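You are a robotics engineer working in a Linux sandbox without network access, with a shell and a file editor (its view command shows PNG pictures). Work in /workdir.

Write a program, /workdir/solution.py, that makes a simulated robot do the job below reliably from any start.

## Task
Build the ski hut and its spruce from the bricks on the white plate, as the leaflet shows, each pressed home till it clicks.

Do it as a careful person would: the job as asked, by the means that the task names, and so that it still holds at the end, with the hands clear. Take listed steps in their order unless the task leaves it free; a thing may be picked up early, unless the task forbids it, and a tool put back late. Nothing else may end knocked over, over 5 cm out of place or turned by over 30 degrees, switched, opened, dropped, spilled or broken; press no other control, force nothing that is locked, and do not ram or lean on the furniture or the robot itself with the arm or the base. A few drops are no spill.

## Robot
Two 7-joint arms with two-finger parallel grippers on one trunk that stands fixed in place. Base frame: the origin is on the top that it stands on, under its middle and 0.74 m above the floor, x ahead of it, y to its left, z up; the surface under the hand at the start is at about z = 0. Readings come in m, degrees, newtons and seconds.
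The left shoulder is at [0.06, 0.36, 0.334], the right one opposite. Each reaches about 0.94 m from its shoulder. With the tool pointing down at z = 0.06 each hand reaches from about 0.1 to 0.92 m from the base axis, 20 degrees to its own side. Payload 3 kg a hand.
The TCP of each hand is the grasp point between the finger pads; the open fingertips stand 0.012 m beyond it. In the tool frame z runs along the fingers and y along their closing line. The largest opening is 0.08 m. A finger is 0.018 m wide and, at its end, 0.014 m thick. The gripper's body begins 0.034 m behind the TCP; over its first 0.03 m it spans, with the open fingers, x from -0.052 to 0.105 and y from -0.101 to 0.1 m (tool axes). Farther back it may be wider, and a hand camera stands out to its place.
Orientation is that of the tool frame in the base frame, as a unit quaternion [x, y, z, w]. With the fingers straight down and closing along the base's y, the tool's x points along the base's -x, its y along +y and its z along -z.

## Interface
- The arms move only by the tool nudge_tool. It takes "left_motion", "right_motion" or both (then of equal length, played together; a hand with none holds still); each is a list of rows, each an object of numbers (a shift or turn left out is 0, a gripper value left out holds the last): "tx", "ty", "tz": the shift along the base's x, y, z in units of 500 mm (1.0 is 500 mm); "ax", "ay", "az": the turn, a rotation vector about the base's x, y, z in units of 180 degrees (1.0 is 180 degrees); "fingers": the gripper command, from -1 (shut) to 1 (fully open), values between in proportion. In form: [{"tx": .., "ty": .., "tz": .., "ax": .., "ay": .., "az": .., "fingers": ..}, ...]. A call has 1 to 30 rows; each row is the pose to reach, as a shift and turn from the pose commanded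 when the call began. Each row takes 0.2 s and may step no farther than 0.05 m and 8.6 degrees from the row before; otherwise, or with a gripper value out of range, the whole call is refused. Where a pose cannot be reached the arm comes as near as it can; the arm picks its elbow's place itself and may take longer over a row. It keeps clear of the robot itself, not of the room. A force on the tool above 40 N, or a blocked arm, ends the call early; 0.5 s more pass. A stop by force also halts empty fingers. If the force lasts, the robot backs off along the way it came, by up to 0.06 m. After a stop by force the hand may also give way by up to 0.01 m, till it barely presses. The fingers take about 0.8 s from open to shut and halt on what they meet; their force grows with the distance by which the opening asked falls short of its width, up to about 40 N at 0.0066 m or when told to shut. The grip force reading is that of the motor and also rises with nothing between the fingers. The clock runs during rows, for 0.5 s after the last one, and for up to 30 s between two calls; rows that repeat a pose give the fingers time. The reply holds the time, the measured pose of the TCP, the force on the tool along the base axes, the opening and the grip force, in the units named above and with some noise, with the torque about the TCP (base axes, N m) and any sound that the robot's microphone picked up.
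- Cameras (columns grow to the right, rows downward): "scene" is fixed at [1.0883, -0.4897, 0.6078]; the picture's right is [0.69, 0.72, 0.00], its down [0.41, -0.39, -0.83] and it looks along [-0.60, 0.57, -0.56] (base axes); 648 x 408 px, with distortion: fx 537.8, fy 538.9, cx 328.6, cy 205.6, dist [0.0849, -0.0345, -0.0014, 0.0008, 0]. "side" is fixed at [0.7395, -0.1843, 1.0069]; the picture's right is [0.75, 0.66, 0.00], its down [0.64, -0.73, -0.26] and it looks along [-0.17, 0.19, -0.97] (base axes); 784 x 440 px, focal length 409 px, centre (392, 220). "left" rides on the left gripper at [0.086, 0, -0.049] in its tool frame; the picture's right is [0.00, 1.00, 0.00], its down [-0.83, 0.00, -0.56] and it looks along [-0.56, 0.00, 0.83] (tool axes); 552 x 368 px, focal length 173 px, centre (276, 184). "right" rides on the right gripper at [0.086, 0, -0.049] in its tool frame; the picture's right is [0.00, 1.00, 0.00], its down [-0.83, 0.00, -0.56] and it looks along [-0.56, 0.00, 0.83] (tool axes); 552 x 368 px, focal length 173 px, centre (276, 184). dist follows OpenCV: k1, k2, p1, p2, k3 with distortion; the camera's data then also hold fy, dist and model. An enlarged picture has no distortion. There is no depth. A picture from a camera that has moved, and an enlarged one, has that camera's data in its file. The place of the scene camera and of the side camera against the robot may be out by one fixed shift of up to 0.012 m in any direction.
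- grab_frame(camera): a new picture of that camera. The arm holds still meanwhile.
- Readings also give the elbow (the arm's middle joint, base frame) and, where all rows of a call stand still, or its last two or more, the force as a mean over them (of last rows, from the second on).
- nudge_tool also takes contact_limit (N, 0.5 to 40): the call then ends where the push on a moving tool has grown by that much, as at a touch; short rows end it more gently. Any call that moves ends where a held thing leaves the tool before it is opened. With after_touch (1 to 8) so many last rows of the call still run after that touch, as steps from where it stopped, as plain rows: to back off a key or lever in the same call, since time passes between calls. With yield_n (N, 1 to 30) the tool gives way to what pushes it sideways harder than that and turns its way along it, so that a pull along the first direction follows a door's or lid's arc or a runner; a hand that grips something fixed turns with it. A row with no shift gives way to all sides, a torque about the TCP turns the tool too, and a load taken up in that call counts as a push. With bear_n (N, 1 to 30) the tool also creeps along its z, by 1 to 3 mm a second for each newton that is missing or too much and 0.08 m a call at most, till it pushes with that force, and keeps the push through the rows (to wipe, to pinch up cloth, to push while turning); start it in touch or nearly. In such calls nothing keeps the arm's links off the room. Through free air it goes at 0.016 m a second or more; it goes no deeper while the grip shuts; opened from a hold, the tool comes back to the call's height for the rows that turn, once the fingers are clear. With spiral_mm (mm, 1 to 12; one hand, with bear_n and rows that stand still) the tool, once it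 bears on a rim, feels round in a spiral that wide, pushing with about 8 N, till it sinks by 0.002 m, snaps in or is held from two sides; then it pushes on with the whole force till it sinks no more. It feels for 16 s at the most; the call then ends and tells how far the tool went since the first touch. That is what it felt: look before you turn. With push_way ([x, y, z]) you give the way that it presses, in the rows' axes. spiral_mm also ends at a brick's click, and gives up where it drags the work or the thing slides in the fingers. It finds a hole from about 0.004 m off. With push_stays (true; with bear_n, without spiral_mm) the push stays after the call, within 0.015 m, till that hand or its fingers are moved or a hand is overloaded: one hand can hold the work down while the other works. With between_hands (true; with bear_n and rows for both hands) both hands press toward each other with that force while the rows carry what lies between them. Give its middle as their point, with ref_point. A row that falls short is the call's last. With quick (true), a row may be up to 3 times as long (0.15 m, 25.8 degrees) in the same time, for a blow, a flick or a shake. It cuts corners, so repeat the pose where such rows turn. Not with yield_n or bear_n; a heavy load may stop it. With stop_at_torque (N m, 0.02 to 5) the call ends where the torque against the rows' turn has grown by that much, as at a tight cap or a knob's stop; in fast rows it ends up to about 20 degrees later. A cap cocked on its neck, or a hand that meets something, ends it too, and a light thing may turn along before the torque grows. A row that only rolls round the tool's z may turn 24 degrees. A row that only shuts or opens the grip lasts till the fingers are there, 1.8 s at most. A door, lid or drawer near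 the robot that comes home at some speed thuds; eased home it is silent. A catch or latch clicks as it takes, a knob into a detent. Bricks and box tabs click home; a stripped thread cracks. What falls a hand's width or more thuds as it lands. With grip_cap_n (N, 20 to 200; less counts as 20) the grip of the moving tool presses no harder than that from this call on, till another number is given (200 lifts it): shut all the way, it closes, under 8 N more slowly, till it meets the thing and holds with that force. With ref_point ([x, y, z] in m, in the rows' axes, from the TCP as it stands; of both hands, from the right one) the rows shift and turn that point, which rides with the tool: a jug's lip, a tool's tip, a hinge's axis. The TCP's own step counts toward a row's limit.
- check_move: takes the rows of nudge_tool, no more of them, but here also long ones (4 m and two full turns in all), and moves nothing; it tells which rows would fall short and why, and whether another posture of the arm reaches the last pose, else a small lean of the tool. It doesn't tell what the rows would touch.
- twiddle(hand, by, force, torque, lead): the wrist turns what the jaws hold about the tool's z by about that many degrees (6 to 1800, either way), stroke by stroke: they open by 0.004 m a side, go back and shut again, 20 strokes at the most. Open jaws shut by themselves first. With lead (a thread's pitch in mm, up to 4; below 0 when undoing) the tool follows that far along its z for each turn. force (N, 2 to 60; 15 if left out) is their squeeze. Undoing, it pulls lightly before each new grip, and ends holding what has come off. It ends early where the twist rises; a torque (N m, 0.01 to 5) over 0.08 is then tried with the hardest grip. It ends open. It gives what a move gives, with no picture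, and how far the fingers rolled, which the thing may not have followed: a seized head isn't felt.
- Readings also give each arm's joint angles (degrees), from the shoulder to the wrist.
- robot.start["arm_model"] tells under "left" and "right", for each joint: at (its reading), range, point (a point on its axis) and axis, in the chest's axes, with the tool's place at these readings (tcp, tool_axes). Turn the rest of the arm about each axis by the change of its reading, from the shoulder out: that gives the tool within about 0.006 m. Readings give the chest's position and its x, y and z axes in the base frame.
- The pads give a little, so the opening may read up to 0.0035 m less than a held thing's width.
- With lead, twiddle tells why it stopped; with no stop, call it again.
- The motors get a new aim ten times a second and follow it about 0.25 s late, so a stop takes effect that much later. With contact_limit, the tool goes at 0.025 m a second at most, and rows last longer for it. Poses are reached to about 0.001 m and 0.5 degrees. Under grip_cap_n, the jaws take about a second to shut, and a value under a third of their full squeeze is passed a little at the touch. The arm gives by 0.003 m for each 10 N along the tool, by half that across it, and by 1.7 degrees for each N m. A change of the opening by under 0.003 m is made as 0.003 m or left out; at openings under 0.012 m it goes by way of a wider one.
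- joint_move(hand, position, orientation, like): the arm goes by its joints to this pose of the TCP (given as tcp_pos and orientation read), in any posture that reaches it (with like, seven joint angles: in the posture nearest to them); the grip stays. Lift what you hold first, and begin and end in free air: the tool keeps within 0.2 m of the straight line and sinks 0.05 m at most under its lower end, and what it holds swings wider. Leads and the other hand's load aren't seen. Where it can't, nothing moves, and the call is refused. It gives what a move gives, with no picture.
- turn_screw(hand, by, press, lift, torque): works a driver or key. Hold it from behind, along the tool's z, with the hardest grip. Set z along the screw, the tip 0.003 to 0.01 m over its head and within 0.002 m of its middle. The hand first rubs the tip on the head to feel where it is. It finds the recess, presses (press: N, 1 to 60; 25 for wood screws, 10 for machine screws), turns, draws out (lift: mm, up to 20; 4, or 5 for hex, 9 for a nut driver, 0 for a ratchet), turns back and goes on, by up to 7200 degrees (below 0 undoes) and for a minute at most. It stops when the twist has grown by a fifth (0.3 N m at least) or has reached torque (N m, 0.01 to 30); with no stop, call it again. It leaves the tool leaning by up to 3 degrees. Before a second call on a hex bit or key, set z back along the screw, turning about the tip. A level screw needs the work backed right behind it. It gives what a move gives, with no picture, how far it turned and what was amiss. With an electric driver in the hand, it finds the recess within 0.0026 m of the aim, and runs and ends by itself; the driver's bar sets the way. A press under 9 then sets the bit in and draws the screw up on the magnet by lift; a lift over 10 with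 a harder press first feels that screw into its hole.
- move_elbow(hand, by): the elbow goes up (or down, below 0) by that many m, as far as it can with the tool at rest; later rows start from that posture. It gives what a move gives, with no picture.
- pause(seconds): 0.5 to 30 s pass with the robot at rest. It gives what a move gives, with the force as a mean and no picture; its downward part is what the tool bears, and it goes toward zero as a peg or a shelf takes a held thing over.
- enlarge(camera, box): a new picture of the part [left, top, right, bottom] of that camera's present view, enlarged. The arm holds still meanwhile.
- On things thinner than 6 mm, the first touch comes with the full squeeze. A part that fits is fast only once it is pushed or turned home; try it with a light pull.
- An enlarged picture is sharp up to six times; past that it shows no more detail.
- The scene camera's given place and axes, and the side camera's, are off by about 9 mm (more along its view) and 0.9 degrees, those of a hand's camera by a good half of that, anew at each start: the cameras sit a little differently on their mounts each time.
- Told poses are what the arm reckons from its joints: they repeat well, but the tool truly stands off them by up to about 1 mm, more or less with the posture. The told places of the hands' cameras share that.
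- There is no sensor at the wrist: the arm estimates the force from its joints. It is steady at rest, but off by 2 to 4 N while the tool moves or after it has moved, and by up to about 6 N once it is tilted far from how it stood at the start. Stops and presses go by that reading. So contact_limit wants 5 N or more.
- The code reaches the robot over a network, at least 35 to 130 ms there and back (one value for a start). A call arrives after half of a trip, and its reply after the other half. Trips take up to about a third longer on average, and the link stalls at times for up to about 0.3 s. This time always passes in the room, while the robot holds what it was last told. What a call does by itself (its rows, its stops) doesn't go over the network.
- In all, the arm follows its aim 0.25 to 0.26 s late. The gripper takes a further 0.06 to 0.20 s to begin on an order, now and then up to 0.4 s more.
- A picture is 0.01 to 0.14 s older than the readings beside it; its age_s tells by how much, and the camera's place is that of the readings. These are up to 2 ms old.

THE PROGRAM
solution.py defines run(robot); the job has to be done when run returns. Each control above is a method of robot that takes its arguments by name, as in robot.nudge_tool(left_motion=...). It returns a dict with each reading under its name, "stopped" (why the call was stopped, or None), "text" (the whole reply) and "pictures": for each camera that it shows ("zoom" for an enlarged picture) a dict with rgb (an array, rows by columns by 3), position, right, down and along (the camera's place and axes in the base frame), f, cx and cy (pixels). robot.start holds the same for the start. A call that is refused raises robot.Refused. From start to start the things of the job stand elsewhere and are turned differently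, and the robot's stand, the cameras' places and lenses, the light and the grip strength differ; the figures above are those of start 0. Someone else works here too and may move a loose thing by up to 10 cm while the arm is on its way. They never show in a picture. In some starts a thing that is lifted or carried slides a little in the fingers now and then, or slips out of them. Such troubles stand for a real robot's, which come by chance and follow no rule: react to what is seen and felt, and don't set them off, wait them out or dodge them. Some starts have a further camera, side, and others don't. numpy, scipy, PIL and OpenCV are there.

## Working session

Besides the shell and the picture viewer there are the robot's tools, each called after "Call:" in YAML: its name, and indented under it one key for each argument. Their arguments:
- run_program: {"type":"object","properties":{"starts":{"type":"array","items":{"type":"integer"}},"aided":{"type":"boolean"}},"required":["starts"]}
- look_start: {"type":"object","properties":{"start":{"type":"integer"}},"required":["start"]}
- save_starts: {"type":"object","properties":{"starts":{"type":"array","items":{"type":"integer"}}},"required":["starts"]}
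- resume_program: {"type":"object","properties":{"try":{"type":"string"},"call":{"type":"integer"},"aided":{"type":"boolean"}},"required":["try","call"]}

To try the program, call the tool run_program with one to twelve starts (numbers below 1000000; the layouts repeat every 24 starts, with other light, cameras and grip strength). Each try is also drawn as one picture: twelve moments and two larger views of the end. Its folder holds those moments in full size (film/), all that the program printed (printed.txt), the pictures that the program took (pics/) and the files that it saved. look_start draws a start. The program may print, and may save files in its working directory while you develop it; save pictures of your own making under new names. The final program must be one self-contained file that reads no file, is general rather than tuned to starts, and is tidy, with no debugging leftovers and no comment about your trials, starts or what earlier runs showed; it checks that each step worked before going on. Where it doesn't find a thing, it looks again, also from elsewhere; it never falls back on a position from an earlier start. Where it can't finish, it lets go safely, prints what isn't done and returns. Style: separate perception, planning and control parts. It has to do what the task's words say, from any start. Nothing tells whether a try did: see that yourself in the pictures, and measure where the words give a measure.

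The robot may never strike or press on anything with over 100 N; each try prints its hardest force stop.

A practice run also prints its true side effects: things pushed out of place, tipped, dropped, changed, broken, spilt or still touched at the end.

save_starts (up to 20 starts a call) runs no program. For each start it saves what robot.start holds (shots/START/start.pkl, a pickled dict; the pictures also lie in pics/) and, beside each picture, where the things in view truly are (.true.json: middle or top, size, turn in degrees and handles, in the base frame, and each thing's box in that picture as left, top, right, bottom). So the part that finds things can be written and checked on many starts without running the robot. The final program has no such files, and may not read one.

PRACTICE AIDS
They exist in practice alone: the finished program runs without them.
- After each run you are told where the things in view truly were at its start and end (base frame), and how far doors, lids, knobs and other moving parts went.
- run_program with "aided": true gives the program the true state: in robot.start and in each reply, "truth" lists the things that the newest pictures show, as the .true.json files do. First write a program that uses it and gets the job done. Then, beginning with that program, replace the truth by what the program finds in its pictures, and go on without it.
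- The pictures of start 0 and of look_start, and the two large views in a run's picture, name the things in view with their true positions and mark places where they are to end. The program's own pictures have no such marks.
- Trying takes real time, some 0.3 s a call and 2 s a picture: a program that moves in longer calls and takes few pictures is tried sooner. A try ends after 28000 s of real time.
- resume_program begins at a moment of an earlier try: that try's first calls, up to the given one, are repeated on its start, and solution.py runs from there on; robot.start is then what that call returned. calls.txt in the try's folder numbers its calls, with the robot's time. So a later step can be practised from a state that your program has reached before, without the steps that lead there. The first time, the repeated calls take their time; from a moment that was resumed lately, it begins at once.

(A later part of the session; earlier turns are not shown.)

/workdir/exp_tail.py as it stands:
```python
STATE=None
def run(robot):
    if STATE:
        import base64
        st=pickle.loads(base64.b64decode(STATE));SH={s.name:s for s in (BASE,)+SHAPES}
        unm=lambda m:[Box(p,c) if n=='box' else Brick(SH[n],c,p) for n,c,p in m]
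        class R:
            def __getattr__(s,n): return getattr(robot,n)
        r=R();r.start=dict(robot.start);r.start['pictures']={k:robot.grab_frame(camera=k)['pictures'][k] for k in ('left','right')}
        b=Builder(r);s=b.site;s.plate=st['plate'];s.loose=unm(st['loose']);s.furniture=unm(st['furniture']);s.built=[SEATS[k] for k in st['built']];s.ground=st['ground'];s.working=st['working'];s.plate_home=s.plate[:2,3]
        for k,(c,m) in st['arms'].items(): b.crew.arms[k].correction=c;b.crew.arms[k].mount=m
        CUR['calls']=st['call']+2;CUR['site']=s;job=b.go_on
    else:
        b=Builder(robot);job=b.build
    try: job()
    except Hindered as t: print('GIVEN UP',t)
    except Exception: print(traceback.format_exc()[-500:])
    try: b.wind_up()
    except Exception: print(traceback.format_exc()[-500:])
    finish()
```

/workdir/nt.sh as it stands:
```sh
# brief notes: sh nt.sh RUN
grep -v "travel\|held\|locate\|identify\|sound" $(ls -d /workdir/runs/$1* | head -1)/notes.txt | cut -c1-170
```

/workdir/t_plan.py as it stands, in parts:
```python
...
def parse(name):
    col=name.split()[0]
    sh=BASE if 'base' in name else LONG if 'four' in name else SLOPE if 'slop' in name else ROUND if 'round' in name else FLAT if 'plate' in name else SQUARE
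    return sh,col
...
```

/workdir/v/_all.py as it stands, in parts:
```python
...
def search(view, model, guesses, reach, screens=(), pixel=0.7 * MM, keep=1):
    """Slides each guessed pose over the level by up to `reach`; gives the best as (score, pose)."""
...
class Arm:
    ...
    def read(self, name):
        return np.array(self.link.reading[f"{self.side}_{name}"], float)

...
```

Call:
run_program:
  starts: [0,7,3]

```text
start 0: the program ran to its end; ended at 443 s after 561 calls; force stops 0; side effects: none; picture: runs/030_start0/film.png
truly, at the start (base frame, m): white base plate middle [0.539, 0.055, 0.005], turned -178.0 degrees; brown two-by-four brick middle [0.79, 0.116, 0.012], turned -4.0 degrees; brown two-by-two brick middle [0.662, 0.057, 0.012], turned -3.0 degrees; yellow two-by-two brick middle [0.391, 0.074, 0.012], turned 158.0 degrees; brown two-by-four brick middle [0.159, 0.202, 0.012], turned -146.0 degrees; brown two-by-four brick middle [0.676, 0.114, 0.012], turned -164.0 degrees; red two-by-two sloped brick middle [0.533, -0.11, 0.012], turned 96.0 degrees; red two-by-two sloped brick middle [0.238, 0.07, 0.012], turned -172.0 degrees; red two-by-two sloped brick middle [0.545, 0.149, 0.012], turned -83.0 degrees; red two-by-two sloped brick middle [0.658, 0.184, 0.012], turned 139.0 degrees; grey two-by-two brick middle [0.711, -0.135, 0.012], turned 147.0 degrees; white two-by-two building plate middle [0.634, -0.051, 0.005], turned -12.0 degrees; brown round brick middle [0.789, -0.054, 0.012], turned 108.0 degrees; green two-by-four brick middle [0.352, -0.034, 0.012], turned 174.0 degrees; green two-by-two sloped brick middle [0.182, -0.053, 0.012], turned -77.0 degrees; green two-by-two sloped brick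 middle [0.531, -0.043, 0.012], turned 50.0 degrees
truly, at the end (base frame, m): white base plate middle [0.539, 0.055, 0.005], turned -178.0 degrees; brown two-by-four brick middle [0.79, 0.116, 0.012], turned -4.0 degrees; brown two-by-two brick middle [0.662, 0.057, 0.012], turned -3.0 degrees; yellow two-by-two brick middle [0.391, 0.074, 0.012], turned 158.0 degrees; brown two-by-four brick middle [0.159, 0.202, 0.012], turned -146.0 degrees; brown two-by-four brick middle [0.676, 0.114, 0.012], turned -164.0 degrees; red two-by-two sloped brick middle [0.533, -0.11, 0.012], turned 96.0 degrees; red two-by-two sloped brick middle [0.238, 0.07, 0.012], turned -172.0 degrees; red two-by-two sloped brick middle [0.545, 0.149, 0.012], turned -83.0 degrees; red two-by-two sloped brick middle [0.658, 0.184, 0.012], turned 139.0 degrees; grey two-by-two brick middle [0.711, -0.135, 0.012], turned 147.0 degrees; white two-by-two building plate middle [0.66, -0.06, 0.005], turned 108.0 degrees; brown round brick middle [0.789, -0.054, 0.012], turned 108.0 degrees; green two-by-four brick middle [0.352, -0.034, 0.012], turned 174.0 degrees; green two-by-two sloped brick middle [0.182, -0.053, 0.012], turned -77.0 degrees; green two-by-two sloped brick middle [0.531, -0.043, 0.012], turned 50.0 degrees
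| drop (the right arm has no clear way) (the left arm has no clear way) (the left arm has no clear way) (the left arm has no clear way) (the left arm has no clear way) (the left arm has no clear way) (the left arm has no clear way) (the left arm has no clear way) (the left arm has no clear way) (the left arm has no clear way) (the left arm has no clear way) (the left arm has no clear way) (the left arm has no clear way) (the left arm has no clear way) (the left arm has no clear way)
real 516 s, cpu 41 s, 149 views

start 7: the program ran to its end; ended at 518 s after 534 calls; force stops 0; side effects: none; picture: runs/030_start7/film.png
truly, at the start (base frame, m): white base plate middle [0.523, 0.122, 0.005], turned 171.0 degrees; brown two-by-four brick middle [0.704, 0.004, 0.012], turned -94.0 degrees; brown two-by-two brick middle [0.617, 0.031, 0.012], turned -166.0 degrees; yellow two-by-two brick middle [0.427, -0.127, 0.012], turned 137.0 degrees; brown two-by-four brick middle [0.255, 0.095, 0.012], turned -54.0 degrees; brown two-by-four brick middle [0.772, 0.109, 0.012], turned -95.0 degrees; red two-by-two sloped brick middle [0.05, 0.121, 0.012], turned 3.0 degrees; red two-by-two sloped brick middle [0.219, -0.146, 0.012], turned 71.0 degrees; red two-by-two sloped brick middle [0.234, -0.012, 0.012], turned -105.0 degrees; red two-by-two sloped brick middle [0.824, 0.183, 0.012], turned 58.0 degrees; grey two-by-two brick middle [0.483, -0.003, 0.012], turned 33.0 degrees; white two-by-two building plate middle [0.819, 0.02, 0.005], turned 11.0 degrees; brown round brick middle [0.671, -0.133, 0.012], turned 82.0 degrees; green two-by-four brick middle [0.593, -0.056, 0.012], turned -7.0 degrees; green two-by-two sloped brick middle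 [0.397, 0.003, 0.012], turned -98.0 degrees; green two-by-two sloped brick middle [0.332, 0.134, 0.012], turned -7.0 degrees
truly, at the end (base frame, m): white base plate middle [0.523, 0.122, 0.005], turned 171.0 degrees; brown two-by-four brick middle [0.704, 0.004, 0.012], turned -94.0 degrees; brown two-by-two brick middle [0.617, 0.031, 0.012], turned -166.0 degrees; yellow two-by-two brick middle [0.426, -0.128, 0.012], turned 137.0 degrees; brown two-by-four brick middle [0.255, 0.095, 0.012], turned -54.0 degrees; brown two-by-four brick middle [0.772, 0.109, 0.012], turned -95.0 degrees; red two-by-two sloped brick middle [0.05, 0.121, 0.012], turned 3.0 degrees; red two-by-two sloped brick middle [0.219, -0.146, 0.012], turned 71.0 degrees; red two-by-two sloped brick middle [0.234, -0.012, 0.012], turned -105.0 degrees; red two-by-two sloped brick middle [0.824, 0.183, 0.012], turned 58.0 degrees; grey two-by-two brick middle [0.483, -0.003, 0.012], turned 33.0 degrees; white two-by-two building plate middle [0.366, -0.28, 0.005], turned 31.0 degrees; brown round brick middle [0.671, -0.133, 0.012], turned 82.0 degrees; green two-by-four brick middle [0.593, -0.056, 0.012], turned -7.0 degrees; green two-by-two sloped brick middle [0.397, 0.003, 0.012], turned -98.0 degrees; green two-by-two sloped brick middle [0.332, 0.134, 0.012], turned -7.0 degrees
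| drop 177:-12/50 121:50/-25 (the left arm has no clear way) (the left arm has no clear way) (the left arm has no clear way) (the left arm has no clear way) | drop 178:-12/50 (the white flat 2x2 has been moved) 173:0/50 140:50/-25 | drop 90:0/-25 | drop | drop | drop
real 656 s, cpu 95 s, 176 views

start 3: the program ran to its end; ended at 108 s after 102 calls; force stops 0; side effects: none; picture: runs/030_start3/film.png
truly, at the start (base frame, m): white base plate middle [0.604, 0.043, 0.005], turned 96.0 degrees; brown two-by-four brick middle [0.497, 0.058, 0.012], turned -124.0 degrees; brown two-by-two brick middle [0.83, 0.044, 0.012], turned -40.0 degrees; yellow two-by-two brick middle [0.254, 0.068, 0.012], turned 58.0 degrees; brown two-by-four brick middle [0.257, -0.185, 0.012], turned -78.0 degrees; brown two-by-four brick middle [0.833, 0.179, 0.012], turned -82.0 degrees; red two-by-two sloped brick middle [0.155, -0.021, 0.012], turned -180.0 degrees; red two-by-two sloped brick middle [0.409, 0.14, 0.012], turned 81.0 degrees; red two-by-two sloped brick middle [0.515, -0.121, 0.012], turned -11.0 degrees; red two-by-two sloped brick middle [0.428, -0.095, 0.012], turned 27.0 degrees; grey two-by-two brick middle [0.57, -0.149, 0.012], turned 11.0 degrees; white two-by-two building plate middle [0.854, -0.02, 0.005], turned -98.0 degrees; brown round brick middle [0.777, -0.113, 0.012], turned 180.0 degrees; green two-by-four brick middle [0.225, 0.274, 0.012], turned 62.0 degrees; green two-by-two sloped brick middle [0.231, -0.075, 0.012], turned -52.0 degrees; green two-by-two sloped brick middle [0.158, 0.131, 0.012], turned -148.0 degrees
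truly, at the end (base frame, m): white base plate middle [0.604, 0.043, 0.005], turned 96.0 degrees; brown two-by-four brick middle [0.497, 0.058, 0.012], turned -124.0 degrees; brown two-by-two brick middle [0.83, 0.044, 0.012], turned -40.0 degrees; yellow two-by-two brick middle [0.254, 0.068, 0.012], turned 58.0 degrees; brown two-by-four brick middle [0.257, -0.185, 0.012], turned -78.0 degrees; brown two-by-four brick middle [0.833, 0.179, 0.012], turned -82.0 degrees; red two-by-two sloped brick middle [0.155, -0.021, 0.012], turned -180.0 degrees; red two-by-two sloped brick middle [0.409, 0.14, 0.012], turned 81.0 degrees; red two-by-two sloped brick middle [0.515, -0.121, 0.012], turned -11.0 degrees; red two-by-two sloped brick middle [0.428, -0.095, 0.012], turned 27.0 degrees; grey two-by-two brick middle [0.57, -0.149, 0.012], turned 11.0 degrees; white two-by-two building plate middle [0.854, -0.02, 0.005], turned -98.0 degrees; brown round brick middle [0.777, -0.113, 0.012], turned 180.0 degrees; green two-by-four brick middle [0.225, 0.274, 0.012], turned 62.0 degrees; green two-by-two sloped brick middle [0.231, -0.075, 0.012], turned -52.0 degrees; green two-by-two sloped brick middle [0.158, 0.131, 0.012], turned -148.0 degrees
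Traceback (most recent call last):
  File "solution.py", line 2722, in run
    take=next(t for t in takes if pl.approachable(t,around));h.pick(flat,take)
StopIteration


real 113 s, cpu 17 s, 39 views
```

View /workdir/runs/027_start56/film.png

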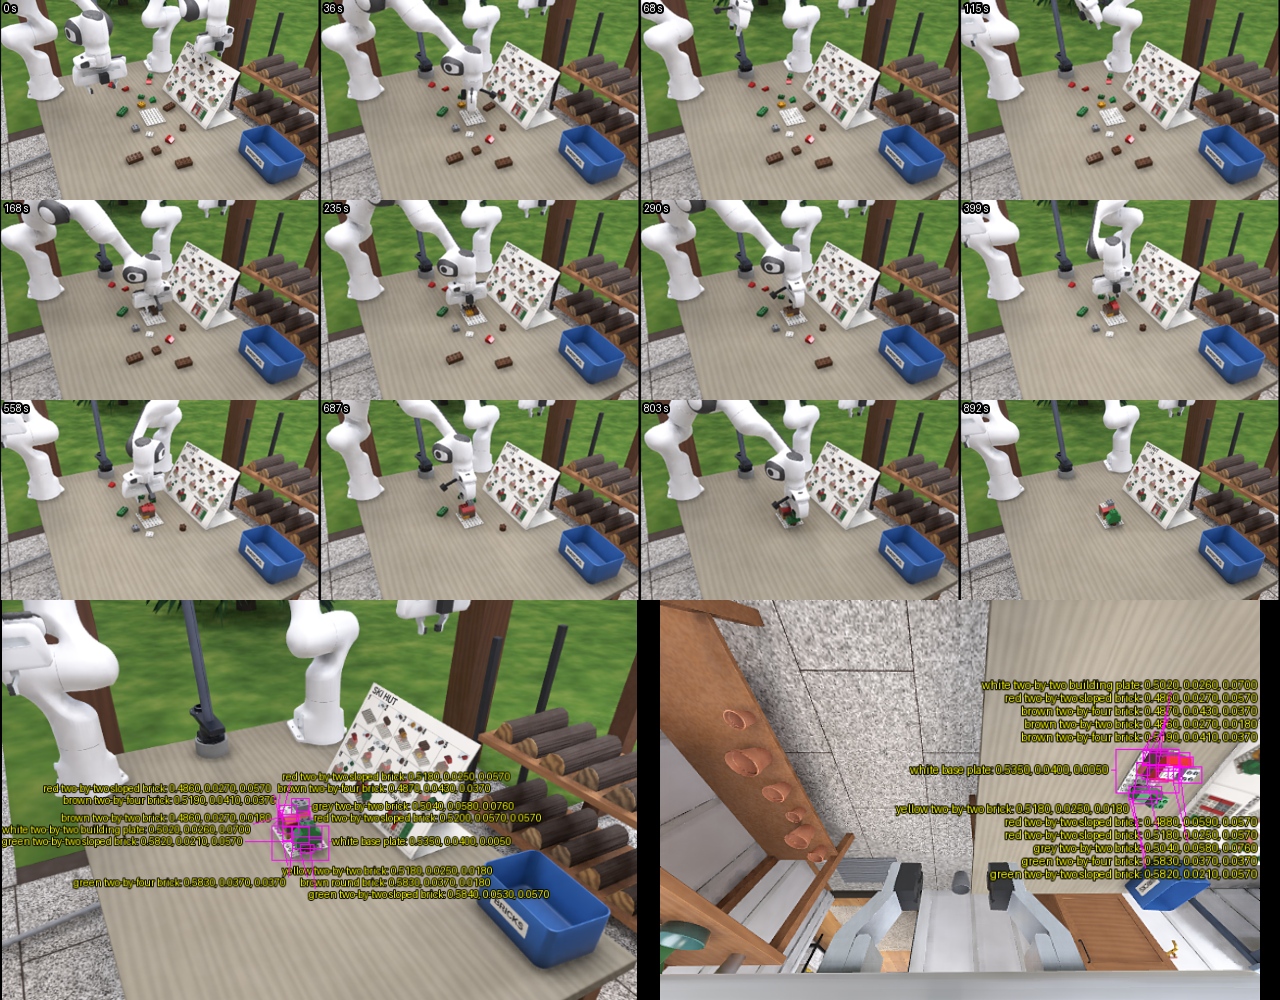

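```bash
cd /workdir && ls && wc -l src/*.py && sh nt.sh 030_start0 2>/dev/null | tail -30
```

```text
build.sh
dev.py
dev_log.py
dv.py
e1.py
ed.py
exp_a.py
exp_common.py
exp_flip.py
exp_sab.py
exp_tail.py
geo.py
lib0.py
mont.py
nt.sh
pics
resume.py
runs
shots
solution.py
src
start0
t_blob.py
t_cal.py
t_cases.py
t_chk.py
t_chk2.py
t_chk3.py
t_chk4.py
t_dbg.py
t_dbg2.py
t_dens.py
t_dims.py
t_f2.py
t_f3.py
t_flip.py
t_fp.py
t_hard.py
t_hard2.py
t_lost.py
t_map.py
t_marg.py
t_miss.py
t_ov.py
t_plan.py
t_press.py
t_reg.py
t_right.py
t_room.py
t_stray.py
t_tilt.py
t_truth.py
t_v.py
tr.py
v
   131 src/a_head.py
   204 src/b_parts.py
   288 src/c1_view.py
   124 src/c2_room.py
   270 src/c3_bricks.py
   142 src/d_kin.py
   498 src/e_plan.py
   134 src/f_site.py
   159 src/g_arm.py
   233 src/h_job.py
   288 src/i_build.py
   115 src/j_run.py
  2586 total
 291.6 v95 fingers 0 0.0305 39.8 (660.10 -60.10 73.30 | -179.95 0.34 -162.17)
 298.4 v95 fingers 0.0445 0.0446 0.1 (659.70 -59.60 13.40 | -179.93 0.45 -162.17)
 310.0 v102 fingers 0 0.0305 39.9 (659.80 -59.10 13.90 | -179.96 0.23 -162.17)
 311.2 v102 HINDERED the left arm has no clear way
 312.3 v102 fingers 0 0.0305 39.7 (659.40 -59.50 72.80 | 179.93 -0.45 -162.17)
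 318.8 v102 fingers 0.0445 0.0446 0.1 (660.10 -60.60 14.50 | 179.98 -0.11 -162.28)
 330.3 v109 fingers 0 0.0305 39.4 (659.10 -60.50 13.20 | 179.70 0.28 -162.28)
 331.3 v109 HINDERED the left arm has no clear way
 332.4 v109 fingers 0 0.0305 39.9 (659.20 -60.00 73.50 | -179.64 0.06 -162.28)
 338.9 v109 fingers 0.0445 0.0446 0.0 (660.40 -59.80 13.30 | 179.87 -0.10 -162.28)
 349.9 v116 fingers 0 0.0305 40.3 (659.70 -59.30 13.00 | -179.79 -0.15 -162.06)
 351.2 v116 HINDERED the left arm has no clear way
 352.3 v116 fingers 0 0.0305 39.7 (661.60 -59.80 73.30 | 179.57 0.18 -162.06)
 358.8 v116 fingers 0.0445 0.0446 0.0 (659.90 -60.40 13.60 | 179.74 -0.19 -162.05)
 370.2 v123 fingers 0 0.0305 40.0 (660.70 -60.00 12.90 | 179.79 0.15 -162.39)
 371.2 v123 HINDERED the left arm has no clear way
 372.3 v123 fingers 0 0.0305 39.5 (661.00 -59.50 73.00 | 179.87 -0.10 -162.05)
 378.8 v123 fingers 0.0445 0.0446 0.0 (659.70 -60.10 13.50 | 179.87 -0.10 -162.17)
 390.0 v130 fingers 0 0.0305 40.5 (660.10 -59.30 14.00 | -179.98 0.11 -161.58)
 391.2 v130 HINDERED the left arm has no clear way
 392.3 v130 fingers 0 0.0305 39.9 (660.10 -59.70 73.40 | -180.00 0.00 -162.17)
 398.8 v130 fingers 0.0445 0.0446 0.0 (660.00 -60.20 14.40 | -180.00 0.00 -162.17)
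 410.5 v137 fingers 0 0.0305 39.7 (659.10 -60.80 13.30 | 180.00 0.00 -161.58)
 411.7 v137 HINDERED the left arm has no clear way
 412.8 v137 fingers 0 0.0305 39.8 (659.60 -58.80 73.60 | 179.89 0.02 -162.05)
 419.3 v137 fingers 0.0445 0.0446 0.0 (660.30 -60.00 13.50 | -179.73 -0.51 -162.06)
 430.9 v144 fingers 0 0.0305 40.0 (661.30 -59.00 13.20 | 179.64 -0.06 -162.17)
 432.1 v144 HINDERED the left arm has no clear way
 433.2 v144 fingers 0 0.0305 39.8 (661.00 -59.40 73.10 | 179.89 0.02 -162.17)
 439.7 v144 fingers 0.0445 0.0446 0.1 (659.90 -60.40 13.60 | -179.66 -0.05 -162.17)
```

```bash
cd /workdir && cat src/*.py > /tmp/final.py && cat > /tmp/unused.py <<'EOF'
import ast,sys,re,collections
src=open('/tmp/final.py').read()
t=ast.parse(src)
names=collections.Counter()
for n in ast.walk(t):
    if isinstance(n,ast.Name) and isinstance(n.ctx,ast.Load): names[n.id]+=1
    if isinstance(n,ast.Attribute) and isinstance(n.ctx,ast.Load): names[n.attr]+=1
    if isinstance(n,ast.keyword) and n.arg: names['kw:'+n.arg]+=1
for n in t.body:
    if isinstance(n,(ast.FunctionDef,ast.ClassDef)):
        if not names[n.name]: print('unused top',n.name)
        if isinstance(n,ast.ClassDef):
            for m in n.body:
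                if isinstance(m,ast.FunctionDef) and not m.name.startswith('__') and not names[m.name]: print('unused method',n.name,m.name)
    if isinstance(n,ast.Assign):
        for x in n.targets:
            for y in ast.walk(x):
                if isinstance(y,ast.Name) and not names[y.id]: print('unused const',y.id)
    if isinstance(n,(ast.Import,ast.ImportFrom)):
        for a in n.names:
            nm=(a.asname or a.name).split('.')[0]
            if not names[nm]: print('unused import',nm)
# attributes stored but never loaded
st=set()
for n in ast.walk(t):
    if isinstance(n,ast.Attribute) and isinstance(n.ctx,ast.Store): st.add(n.attr)
print('stored never read',[a for a in st if not names[a]])
# unused locals/args
for f in ast.walk(t):
    if isinstance(f,ast.FunctionDef):
        loads={n.id for n in ast.walk(f) if isinstance(n,ast.Name) and isinstance(n.ctx,ast.Load)}
        stores={n.id for n in ast.walk(f) if isinstance(n,ast.Name) and isinstance(n.ctx,ast.Store)}
        args={a.arg for a in f.args.args}-{'self','cls'}
        u=[x for x in (stores|args)-loads if not x.startswith('_')]
        if u: print('unused in',f.name,f.lineno,u)
L=src.split('\n')
print('long',[(i+1,len(l)) for i,l in enumerate(L) if len(l)>120])
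for i,l in enumerate(L):
    if re.search(r'say\(|TODO|debug|trial|earlier run|start \d|\bopen\(|pickle|truth|imwrite',l): print(i+1,l)
EOF
python3 /tmp/unused.py; grep -n "print(" /tmp/final.py
```

```text
unused method Chain forward
unused top run
stored never read []
unused in colour_of 848 ['light']
long [(190, 121), (201, 126), (430, 128), (619, 129), (732, 121), (744, 126), (771, 122), (804, 130), (853, 123), (882, 132), (889, 125), (900, 131), (902, 121), (919, 121), (921, 125), (977, 142), (1179, 123), (1188, 122), (1214, 121), (1238, 121), (1247, 126), (1290, 127), (1307, 128), (1330, 123), (1337, 122), (1353, 126), (1375, 129), (1388, 125), (1389, 127), (1402, 143), (1447, 128), (1449, 125), (1504, 125), (1512, 138), (1519, 139), (1528, 138), (1546, 122), (1548, 131), (1554, 130), (1561, 125), (1573, 122), (1576, 131), (1585, 121), (1589, 122), (1596, 124), (1606, 127), (1615, 136), (1616, 133), (1637, 137), (1647, 125), (1747, 127), (1751, 128), (1759, 132), (1762, 130), (1766, 121), (1767, 131), (1784, 132), (1788, 125), (1848, 132), (1901, 127), (1909, 122), (1956, 122), (2015, 125), (2125, 124), (2136, 130), (2170, 129), (2190, 134), (2239, 128), (2253, 124), (2279, 126), (2317, 131), (2371, 125), (2411, 123), (2461, 123)]
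2017:                    print(f"A lookout is passed over: {trouble}.")
2089:                print(f"A look at the plate is left out: {trouble}.")
2397:            print(f"The {seat} is left on its seat: {trouble}.")
2508:                print(f"Setback: {trouble}.")
2572:                print(f"While winding up: {trouble}.")
2574:        print(f"Not built in: {undone}." if undone else "The hut and the spruce are built.")
2577:                print(f"The {seat} is down, but no click was heard.")
2585:        print(f"The job is given up: {trouble}.")
```

```bash
cd /workdir && python3 -c "import black" ; python3 -c "import yapf"; python3 -c "import autopep8"; cat src/a_head.py src/b_parts.py; grep -n "forward\|colour_of" src/*.py dev_log.py exp_tail.py
```

```text
"""Builds the ski hut and its spruce on the white plate, brick by brick, as the leaflet shows.

Perception fits wire models of the bricks to the hand cameras' pictures, planning chooses arms,
grasps and paths that keep clear of the room, and control carries them out and checks each step.
Lengths are in metres, angles in radians; poses are 4x4 matrices in the base frame.
"""
import contextlib
import copy
import itertools
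import math
import re
from dataclasses import dataclass

import cv2
import numpy as np
from scipy import ndimage
from scipy.optimize import least_squares
from scipy.spatial.transform import Rotation

MM = 0.001
DEG = math.pi / 180


# ======================================================================================
# Geometry
# ======================================================================================

def pose(position=(0, 0, 0), rotvec=(0, 0, 0)):
    matrix = np.eye(4)
    matrix[:3, :3] = cv2.Rodrigues(np.array(rotvec, float))[0]
    matrix[:3, 3] = position
    return matrix


def flat_pose(x, y, yaw, z=0.0):
    return pose((x, y, z), (0, 0, yaw))


def invert(matrix):
    result = np.eye(4)
    result[:3, :3] = matrix[:3, :3].T
    result[:3, 3] = -matrix[:3, :3].T @ matrix[:3, 3]
    return result


def apply(matrix, points):
    return np.asarray(points, float) @ matrix[:3, :3].T + matrix[:3, 3]


def rotvec_of(matrix):
    return Rotation.from_matrix(matrix[..., :3, :3]).as_rotvec()


def yaw_of(matrix):
    return math.atan2(matrix[1, 0], matrix[0, 0])


def lean_of(matrix):
    return math.acos(np.clip(matrix[2, 2], -1, 1))


def levelled(matrix, z=0.0):
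    return flat_pose(*matrix[:2, 3], yaw_of(matrix), z)


def gap(a, b):
    """Distance and angle between two poses."""
    return np.linalg.norm(a[:3, 3] - b[:3, 3]), np.linalg.norm(rotvec_of(invert(a) @ b))


def shifted(matrix, shift):
    return pose(shift) @ matrix


def raised(matrix, height):
    return shifted(matrix, (0, 0, height))


def unit(vectors):
    vectors = np.asarray(vectors, float)
    return vectors / np.maximum(np.linalg.norm(vectors, axis=-1, keepdims=True), 1e-12)


def grid(*axes):
    return np.stack(np.meshgrid(*axes, indexing="ij"), -1).reshape(-1, len(axes))


FINGERS_DOWN = pose(rotvec=(0, math.pi, 0))


@dataclass
class Box:
    """A block given by the pose of its middle and its half sizes."""
    pose: np.ndarray
    half: np.ndarray

    @classmethod
    def between(cls, low, high, frame=np.eye(4)):
        low, high = np.array(low, float), np.array(high, float)
        return cls(frame @ pose((low + high) / 2), (high - low) / 2)

    def moved(self, frame):
        return Box(frame @ self.pose, self.half)

    def distance(self, points):
        """Signed distance of the points from the block."""
        excess = np.abs((points - self.pose[:3, 3]) @ self.pose[:3, :3]) - self.half
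        return np.linalg.norm(np.maximum(excess, 0), axis=-1) + np.minimum(excess.max(-1), 0)

    def hides(self, eye, points):
        """Whether the block lies between the eye and each of the points."""
        start = (eye - self.pose[:3, 3]) @ self.pose[:3, :3]
        way = (points - eye) @ self.pose[:3, :3]
        way = np.where(np.abs(way) < 1e-12, 1e-12, way)
        a, b = (-self.half - start) / way, (self.half - start) / way
        enter, leave = np.minimum(a, b).max(-1), np.maximum(a, b).min(-1)
        return (enter < leave) & (enter < 1) & (leave > 0)

    def corners(self):
        return apply(self.pose, grid(*[(-h, h) for h in self.half]))


class Post(Box):
    """The upright cylinder that fills a block."""

    def distance(self, points):
        local = points - self.pose[:3, 3]
        excess = np.stack([np.hypot(local[..., 0], local[..., 1]), np.abs(local[..., 2])], -1) - self.half[1:]
        return np.linalg.norm(np.maximum(excess, 0), axis=-1) + np.minimum(excess.max(-1), 0)


# ======================================================================================
# The bricks and the leaflet's steps
# ======================================================================================

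PITCH = 16 * MM
BRICK_HEIGHT, PLATE_HEIGHT, LIP_HEIGHT = 19.2 * MM, 6.4 * MM, 7.0 * MM
STUD_HEIGHT, STUD_RADIUS, STUD_BORE = 4.1 * MM, 4.65 * MM, 2.82 * MM
WALL, TUBE_RADII = 2.9 * MM, (4.7 * MM, 6.5 * MM)       # of a brick's hollow underside
PLAY = 0.25 * MM            # by how much a brick's wall stands inside its grid cell
SKIN = 0.2 * MM             # how deep a line of sight must cut into a solid to be blocked


class Shape:
    """A kind of brick. Its frame sits in the middle of its underside; a slope falls toward +x."""

    def __init__(self, name, length, width, height, turns):
        self.name, self.height, self.turns = name, height, turns
        self.half = np.array([length, width]) * PITCH / 2 - PLAY
        self.block = Box.between((*-self.half, 0), (*self.half, height))
        self.bulk = Box.between((*-self.half, 0), (*self.half, height + STUD_HEIGHT))
        self.studs = grid((np.arange(length) - (length - 1) / 2) * PITCH,
                          (np.arange(width) - (width - 1) / 2) * PITCH, [height])
        self.tubes = grid((np.arange(1, length) - length / 2) * PITCH, (np.arange(1, width) - width / 2) * PITCH, [0])
        x, y = self.half
        profile = [(-x, 0), (x, 0), (x, height), (-x, height)]
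        if name == "slope":
            profile[2:3] = [(x, LIP_HEIGHT), (0, height)]
            self.studs = self.studs[self.studs[:, 0] < 0]
        sides = list(zip(profile, profile[1:] + profile[:1]))
        self.edges = [((a, s, b), (c, s, d)) for (a, b), (c, d) in sides for s in (-y, y)]
        self.edges += [((a, -y, b), (a, y, b)) for a, b in profile]
        normals = [unit((d - b, 0, a - c)) for (a, b), (c, d) in sides] + [(0, 1, 0), (0, -1, 0)]
        if name == "round":
            rim = np.arange(24) * 15 * DEG
            normals = [(math.cos(a), math.sin(a), 0) for a in rim] + [(0, 0, 1), (0, 0, -1)]
            self.corners = np.array([(x * math.cos(a), x * math.sin(a), z) for a in rim for z in (0, height)])
            self.edges, self.tubes = [], []
        else:
            self.corners = np.array([(a, s, b) for a, b in profile for s in (-y, y)])
        self.normals = np.array(normals, float)
        self.offsets = (self.corners @ self.normals.T).max(0)
        self.crown = self._crown()
        walls = self.crown[self.crown[:, 2] <= height]
        self.skin = np.concatenate([self.crown, *(walls * (1, 1, share) for share in (0, 0.33, 0.67))])
        self.centre_of_mass = self.skin.mean(0)

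    def _crown(self):
        """Points all over the upper side, studs included: what a hand from above would meet."""
        points = grid(*[np.linspace(-h, h, 2 * round(h / (6 * MM)) + 1) for h in self.half], [self.height])
        if self.name == "slope":
            points[:, 2] -= np.maximum(points[:, 0], 0) / self.half[0] * (self.height - LIP_HEIGHT)
        if self.name == "round":
            points[:, :2] /= np.maximum(1, np.linalg.norm(points[:, :2], axis=1, keepdims=True) / self.half[0])
        rim = np.array([(1, 0, 0), (0, 1, 0), (-1, 0, 0), (0, -1, 0)]) * STUD_RADIUS + (0, 0, STUD_HEIGHT)
        return np.concatenate([points, (self.studs[:, None] + rim).reshape(-1, 3)])

    def alike(self, frame, turns=None):
        """The poses in which a brick of this shape looks as it does in `frame`."""
        return [frame @ flat_pose(0, 0, yaw) for yaw in np.linspace(0, 2 * math.pi, turns or self.turns, endpoint=False)]

    def wire(self, eye, spacing):
        """Points on the edges as seen from the eye, their directions, and which are on studs or tubes."""
        pieces = [line(a, b, spacing) for a, b in self.edges]
        if self.name == "round":
            pieces += [circle((0, 0, z), self.half[0], spacing) for z in (0, self.height)]
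            pieces += flanks((0, 0, 0), self.half[0], self.height, eye, spacing)
        if eye[2] < 0:
            x, y = self.half - WALL
            rim = [(-x, -y, 0), (x, -y, 0), (x, y, 0), (-x, y, 0)]
            pieces += [line(rim[k - 1], rim[k], spacing) for k in range(4)] if self.edges else [circle((0, 0, 0), x, spacing)]
        on_body = sum(len(points) for points, _ in pieces)
        if eye[2] < 0:
            pieces += [circle(tube, radius, spacing) for tube in self.tubes for radius in TUBE_RADII]
        rings = [circle((0, 0, z), radius, spacing) for z, radius in
                 ((STUD_HEIGHT, STUD_RADIUS), (STUD_HEIGHT, STUD_BORE), (0, STUD_RADIUS))]
        for stud in self.studs:
            pieces += [(points + stud, ways) for points, ways in rings]
            pieces += flanks(stud, STUD_RADIUS, STUD_HEIGHT, eye, spacing)
        points, ways = (np.concatenate(column) for column in zip(*pieces))
        return points, ways, np.arange(len(points)) >= on_body

    def hides(self, eye, points):
        """Whether the body or a stud lies between the eye and each point (all in the brick's frame)."""
        way = points - eye
        hidden = np.zeros(len(points), bool)
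        near = np.flatnonzero(self.bulk.hides(eye, points))
        way = way[near]
        rate = way @ self.normals.T
        rate = np.where(np.abs(rate) < 1e-12, 1e-12, rate)
        cut = (self.offsets - SKIN - self.normals @ eye) / rate
        enter, leave = np.where(rate < 0, cut, 0).max(1), np.where(rate > 0, cut, 1).min(1)
        blocked = enter < leave
        rise = np.where(np.abs(way[:, 2]) < 1e-12, 1e-12, way[:, 2])
        cuts = (self.height + np.array([[0], [STUD_HEIGHT - SKIN]]) - eye[2]) / rise
        first, last = np.maximum(cuts.min(0), 0), np.minimum(cuts.max(0), 1)
        towards = self.studs[:, :2] - eye[:2]
        square = np.maximum((way[:, :2] ** 2).sum(1), 1e-12)[:, None]
        along = way[:, :2] @ towards.T
        closest = np.clip(along / square, first[:, None], last[:, None])
        miss = (towards ** 2).sum(1) - 2 * closest * along + closest ** 2 * square
        hidden[near] = blocked | ((first < last) & (miss < (STUD_RADIUS - SKIN) ** 2).any(1))
        return hidden


def line(a, b, spacing):
    a, b = np.array(a, float), np.array(b, float)
    count = max(1, round(np.linalg.norm(b - a) / spacing))
    return a + ((np.arange(count) + 0.5) / count)[:, None] * (b - a), np.tile(unit(b - a), (count, 1))


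def circle(centre, radius, spacing):
    count = 4 * max(1, round(math.pi * radius / spacing / 2))
    angles = (np.arange(count) + 0.5) * 2 * math.pi / count
    cos, sin, zero = np.cos(angles), np.sin(angles), np.zeros(count)
    return centre + radius * np.stack([cos, sin, zero], 1), np.stack([-sin, cos, zero], 1)


def flanks(foot, radius, height, eye, spacing):
    """The two outline edges of an upright cylinder."""
    dx, dy = eye[0] - foot[0], eye[1] - foot[1]
    spread = math.acos(min(1.0, radius / max(math.hypot(dx, dy), 1e-9)))
    feet = [np.add(foot, (radius * math.cos(a), radius * math.sin(a), 0))
            for a in (math.atan2(dy, dx) - spread, math.atan2(dy, dx) + spread)]
    return [line(a, a + (0, 0, height), spacing) for a in feet]


BASE = Shape("base plate", 8, 6, PLATE_HEIGHT, turns=2)
LONG = Shape("2x4", 4, 2, BRICK_HEIGHT, turns=2)
SQUARE = Shape("2x2", 2, 2, BRICK_HEIGHT, turns=4)
SLOPE = Shape("slope", 2, 2, BRICK_HEIGHT, turns=1)
ROUND = Shape("round", 2, 2, BRICK_HEIGHT, turns=4)
FLAT = Shape("flat 2x2", 2, 2, PLATE_HEIGHT, turns=4)
SHAPES = (LONG, SQUARE, SLOPE, ROUND, FLAT)


@dataclass(eq=False)
class Brick:
    shape: Shape
    colour: str
    pose: np.ndarray

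    def __str__(self):
        return f"{self.colour} {self.shape.name}"

    def like(self, other):
        return self.shape is other.shape and self.colour == other.colour

    def moved(self, frame):
        return Brick(self.shape, self.colour, frame @ self.pose)

    @property
    def bulk(self):
        return self.shape.bulk.moved(self.pose)

    @property
    def middle(self):
        return self.bulk.pose[:3, 3]

    @property
    def skin(self):
        return apply(self.pose, self.shape.skin)

    @property
    def stands(self):
        """Whether it stands upright on the table."""
        return lean_of(self.pose) < 6 * DEG and self.pose[2, 3] < 5 * MM

    def depth_of(self, points):
        """How deep the points lie inside its body."""
        return (self.shape.offsets - apply(invert(self.pose), points) @ self.shape.normals.T).min(-1)


def sideways(shape, offset):
    """How far sideways, at most, the offset takes a corner of the brick's foot."""
    foot = shape.corners[shape.corners[:, 2] == 0]
    return np.linalg.norm((apply(offset, foot) - foot)[:, :2], axis=1).max()


def alone(brick):
    """A model that holds just this brick, in its own frame."""
    return [Brick(brick.shape, brick.colour, np.eye(4))]


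def seat(shape, colour, x, y, layer, turn=0):
    """A brick at its place on the plate: x and y in studs from the plate's middle, turn in degrees."""
    return Brick(shape, colour, flat_pose(x * PITCH, y * PITCH, turn * DEG, PLATE_HEIGHT + layer * BRICK_HEIGHT))


STEPS = {                   # by the leaflet's numbers; step 1 is the plate itself
    2: [seat(LONG, "brown", -2, 1, 0)],
    3: [seat(SQUARE, "brown", -3, -1, 0), seat(SQUARE, "yellow", -1, -1, 0)],
    4: [seat(LONG, "brown", -3, 0, 1, 90), seat(LONG, "brown", -1, 0, 1, 90)],
    5: [seat(SLOPE, "red", -3, 1, 2, 180), seat(SLOPE, "red", -1, 1, 2)],
    6: [seat(SLOPE, "red", -3, -1, 2, 180), seat(SLOPE, "red", -1, -1, 2)],
    7: [seat(FLAT, "white", -2, -1, 3), seat(SQUARE, "grey", -2, 1, 3)],
    8: [seat(ROUND, "brown", 3, 0, 0)],
    9: [seat(LONG, "green", 3, 0, 1, 90)],
    10: [seat(SLOPE, "green", 3, -1, 2, -90), seat(SLOPE, "green", 3, 1, 2, 90)],
    11: [seat(SQUARE, "green", 3, 0, 3)],
}
SEATS = [brick for step in STEPS.values() for brick in step]
PLATE = Brick(BASE, "white", np.eye(4))


src/c3_bricks.py:101:def colour_of(view, brick, others=()):
src/c3_bricks.py:134:                colour = colour_of(view, Brick(shape, "", fit.pose), screens)
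src/c3_bricks.py:233:    return next((brick for brick in found if colour_of(view, brick, known) == brick.colour), None)
src/d_kin.py:86:    def forward(self, joints):Traceback (most recent call last):
  File "<string>", line 1, in <module>
    import black
ModuleNotFoundError: No module named 'black'
Traceback (most recent call last):
  File "<string>", line 1, in <module>
    import yapf
ModuleNotFoundError: No module named 'yapf'
Traceback (most recent call last):
  File "<string>", line 1, in <module>
    import autopep8
ModuleNotFoundError: No module named 'autopep8'
```

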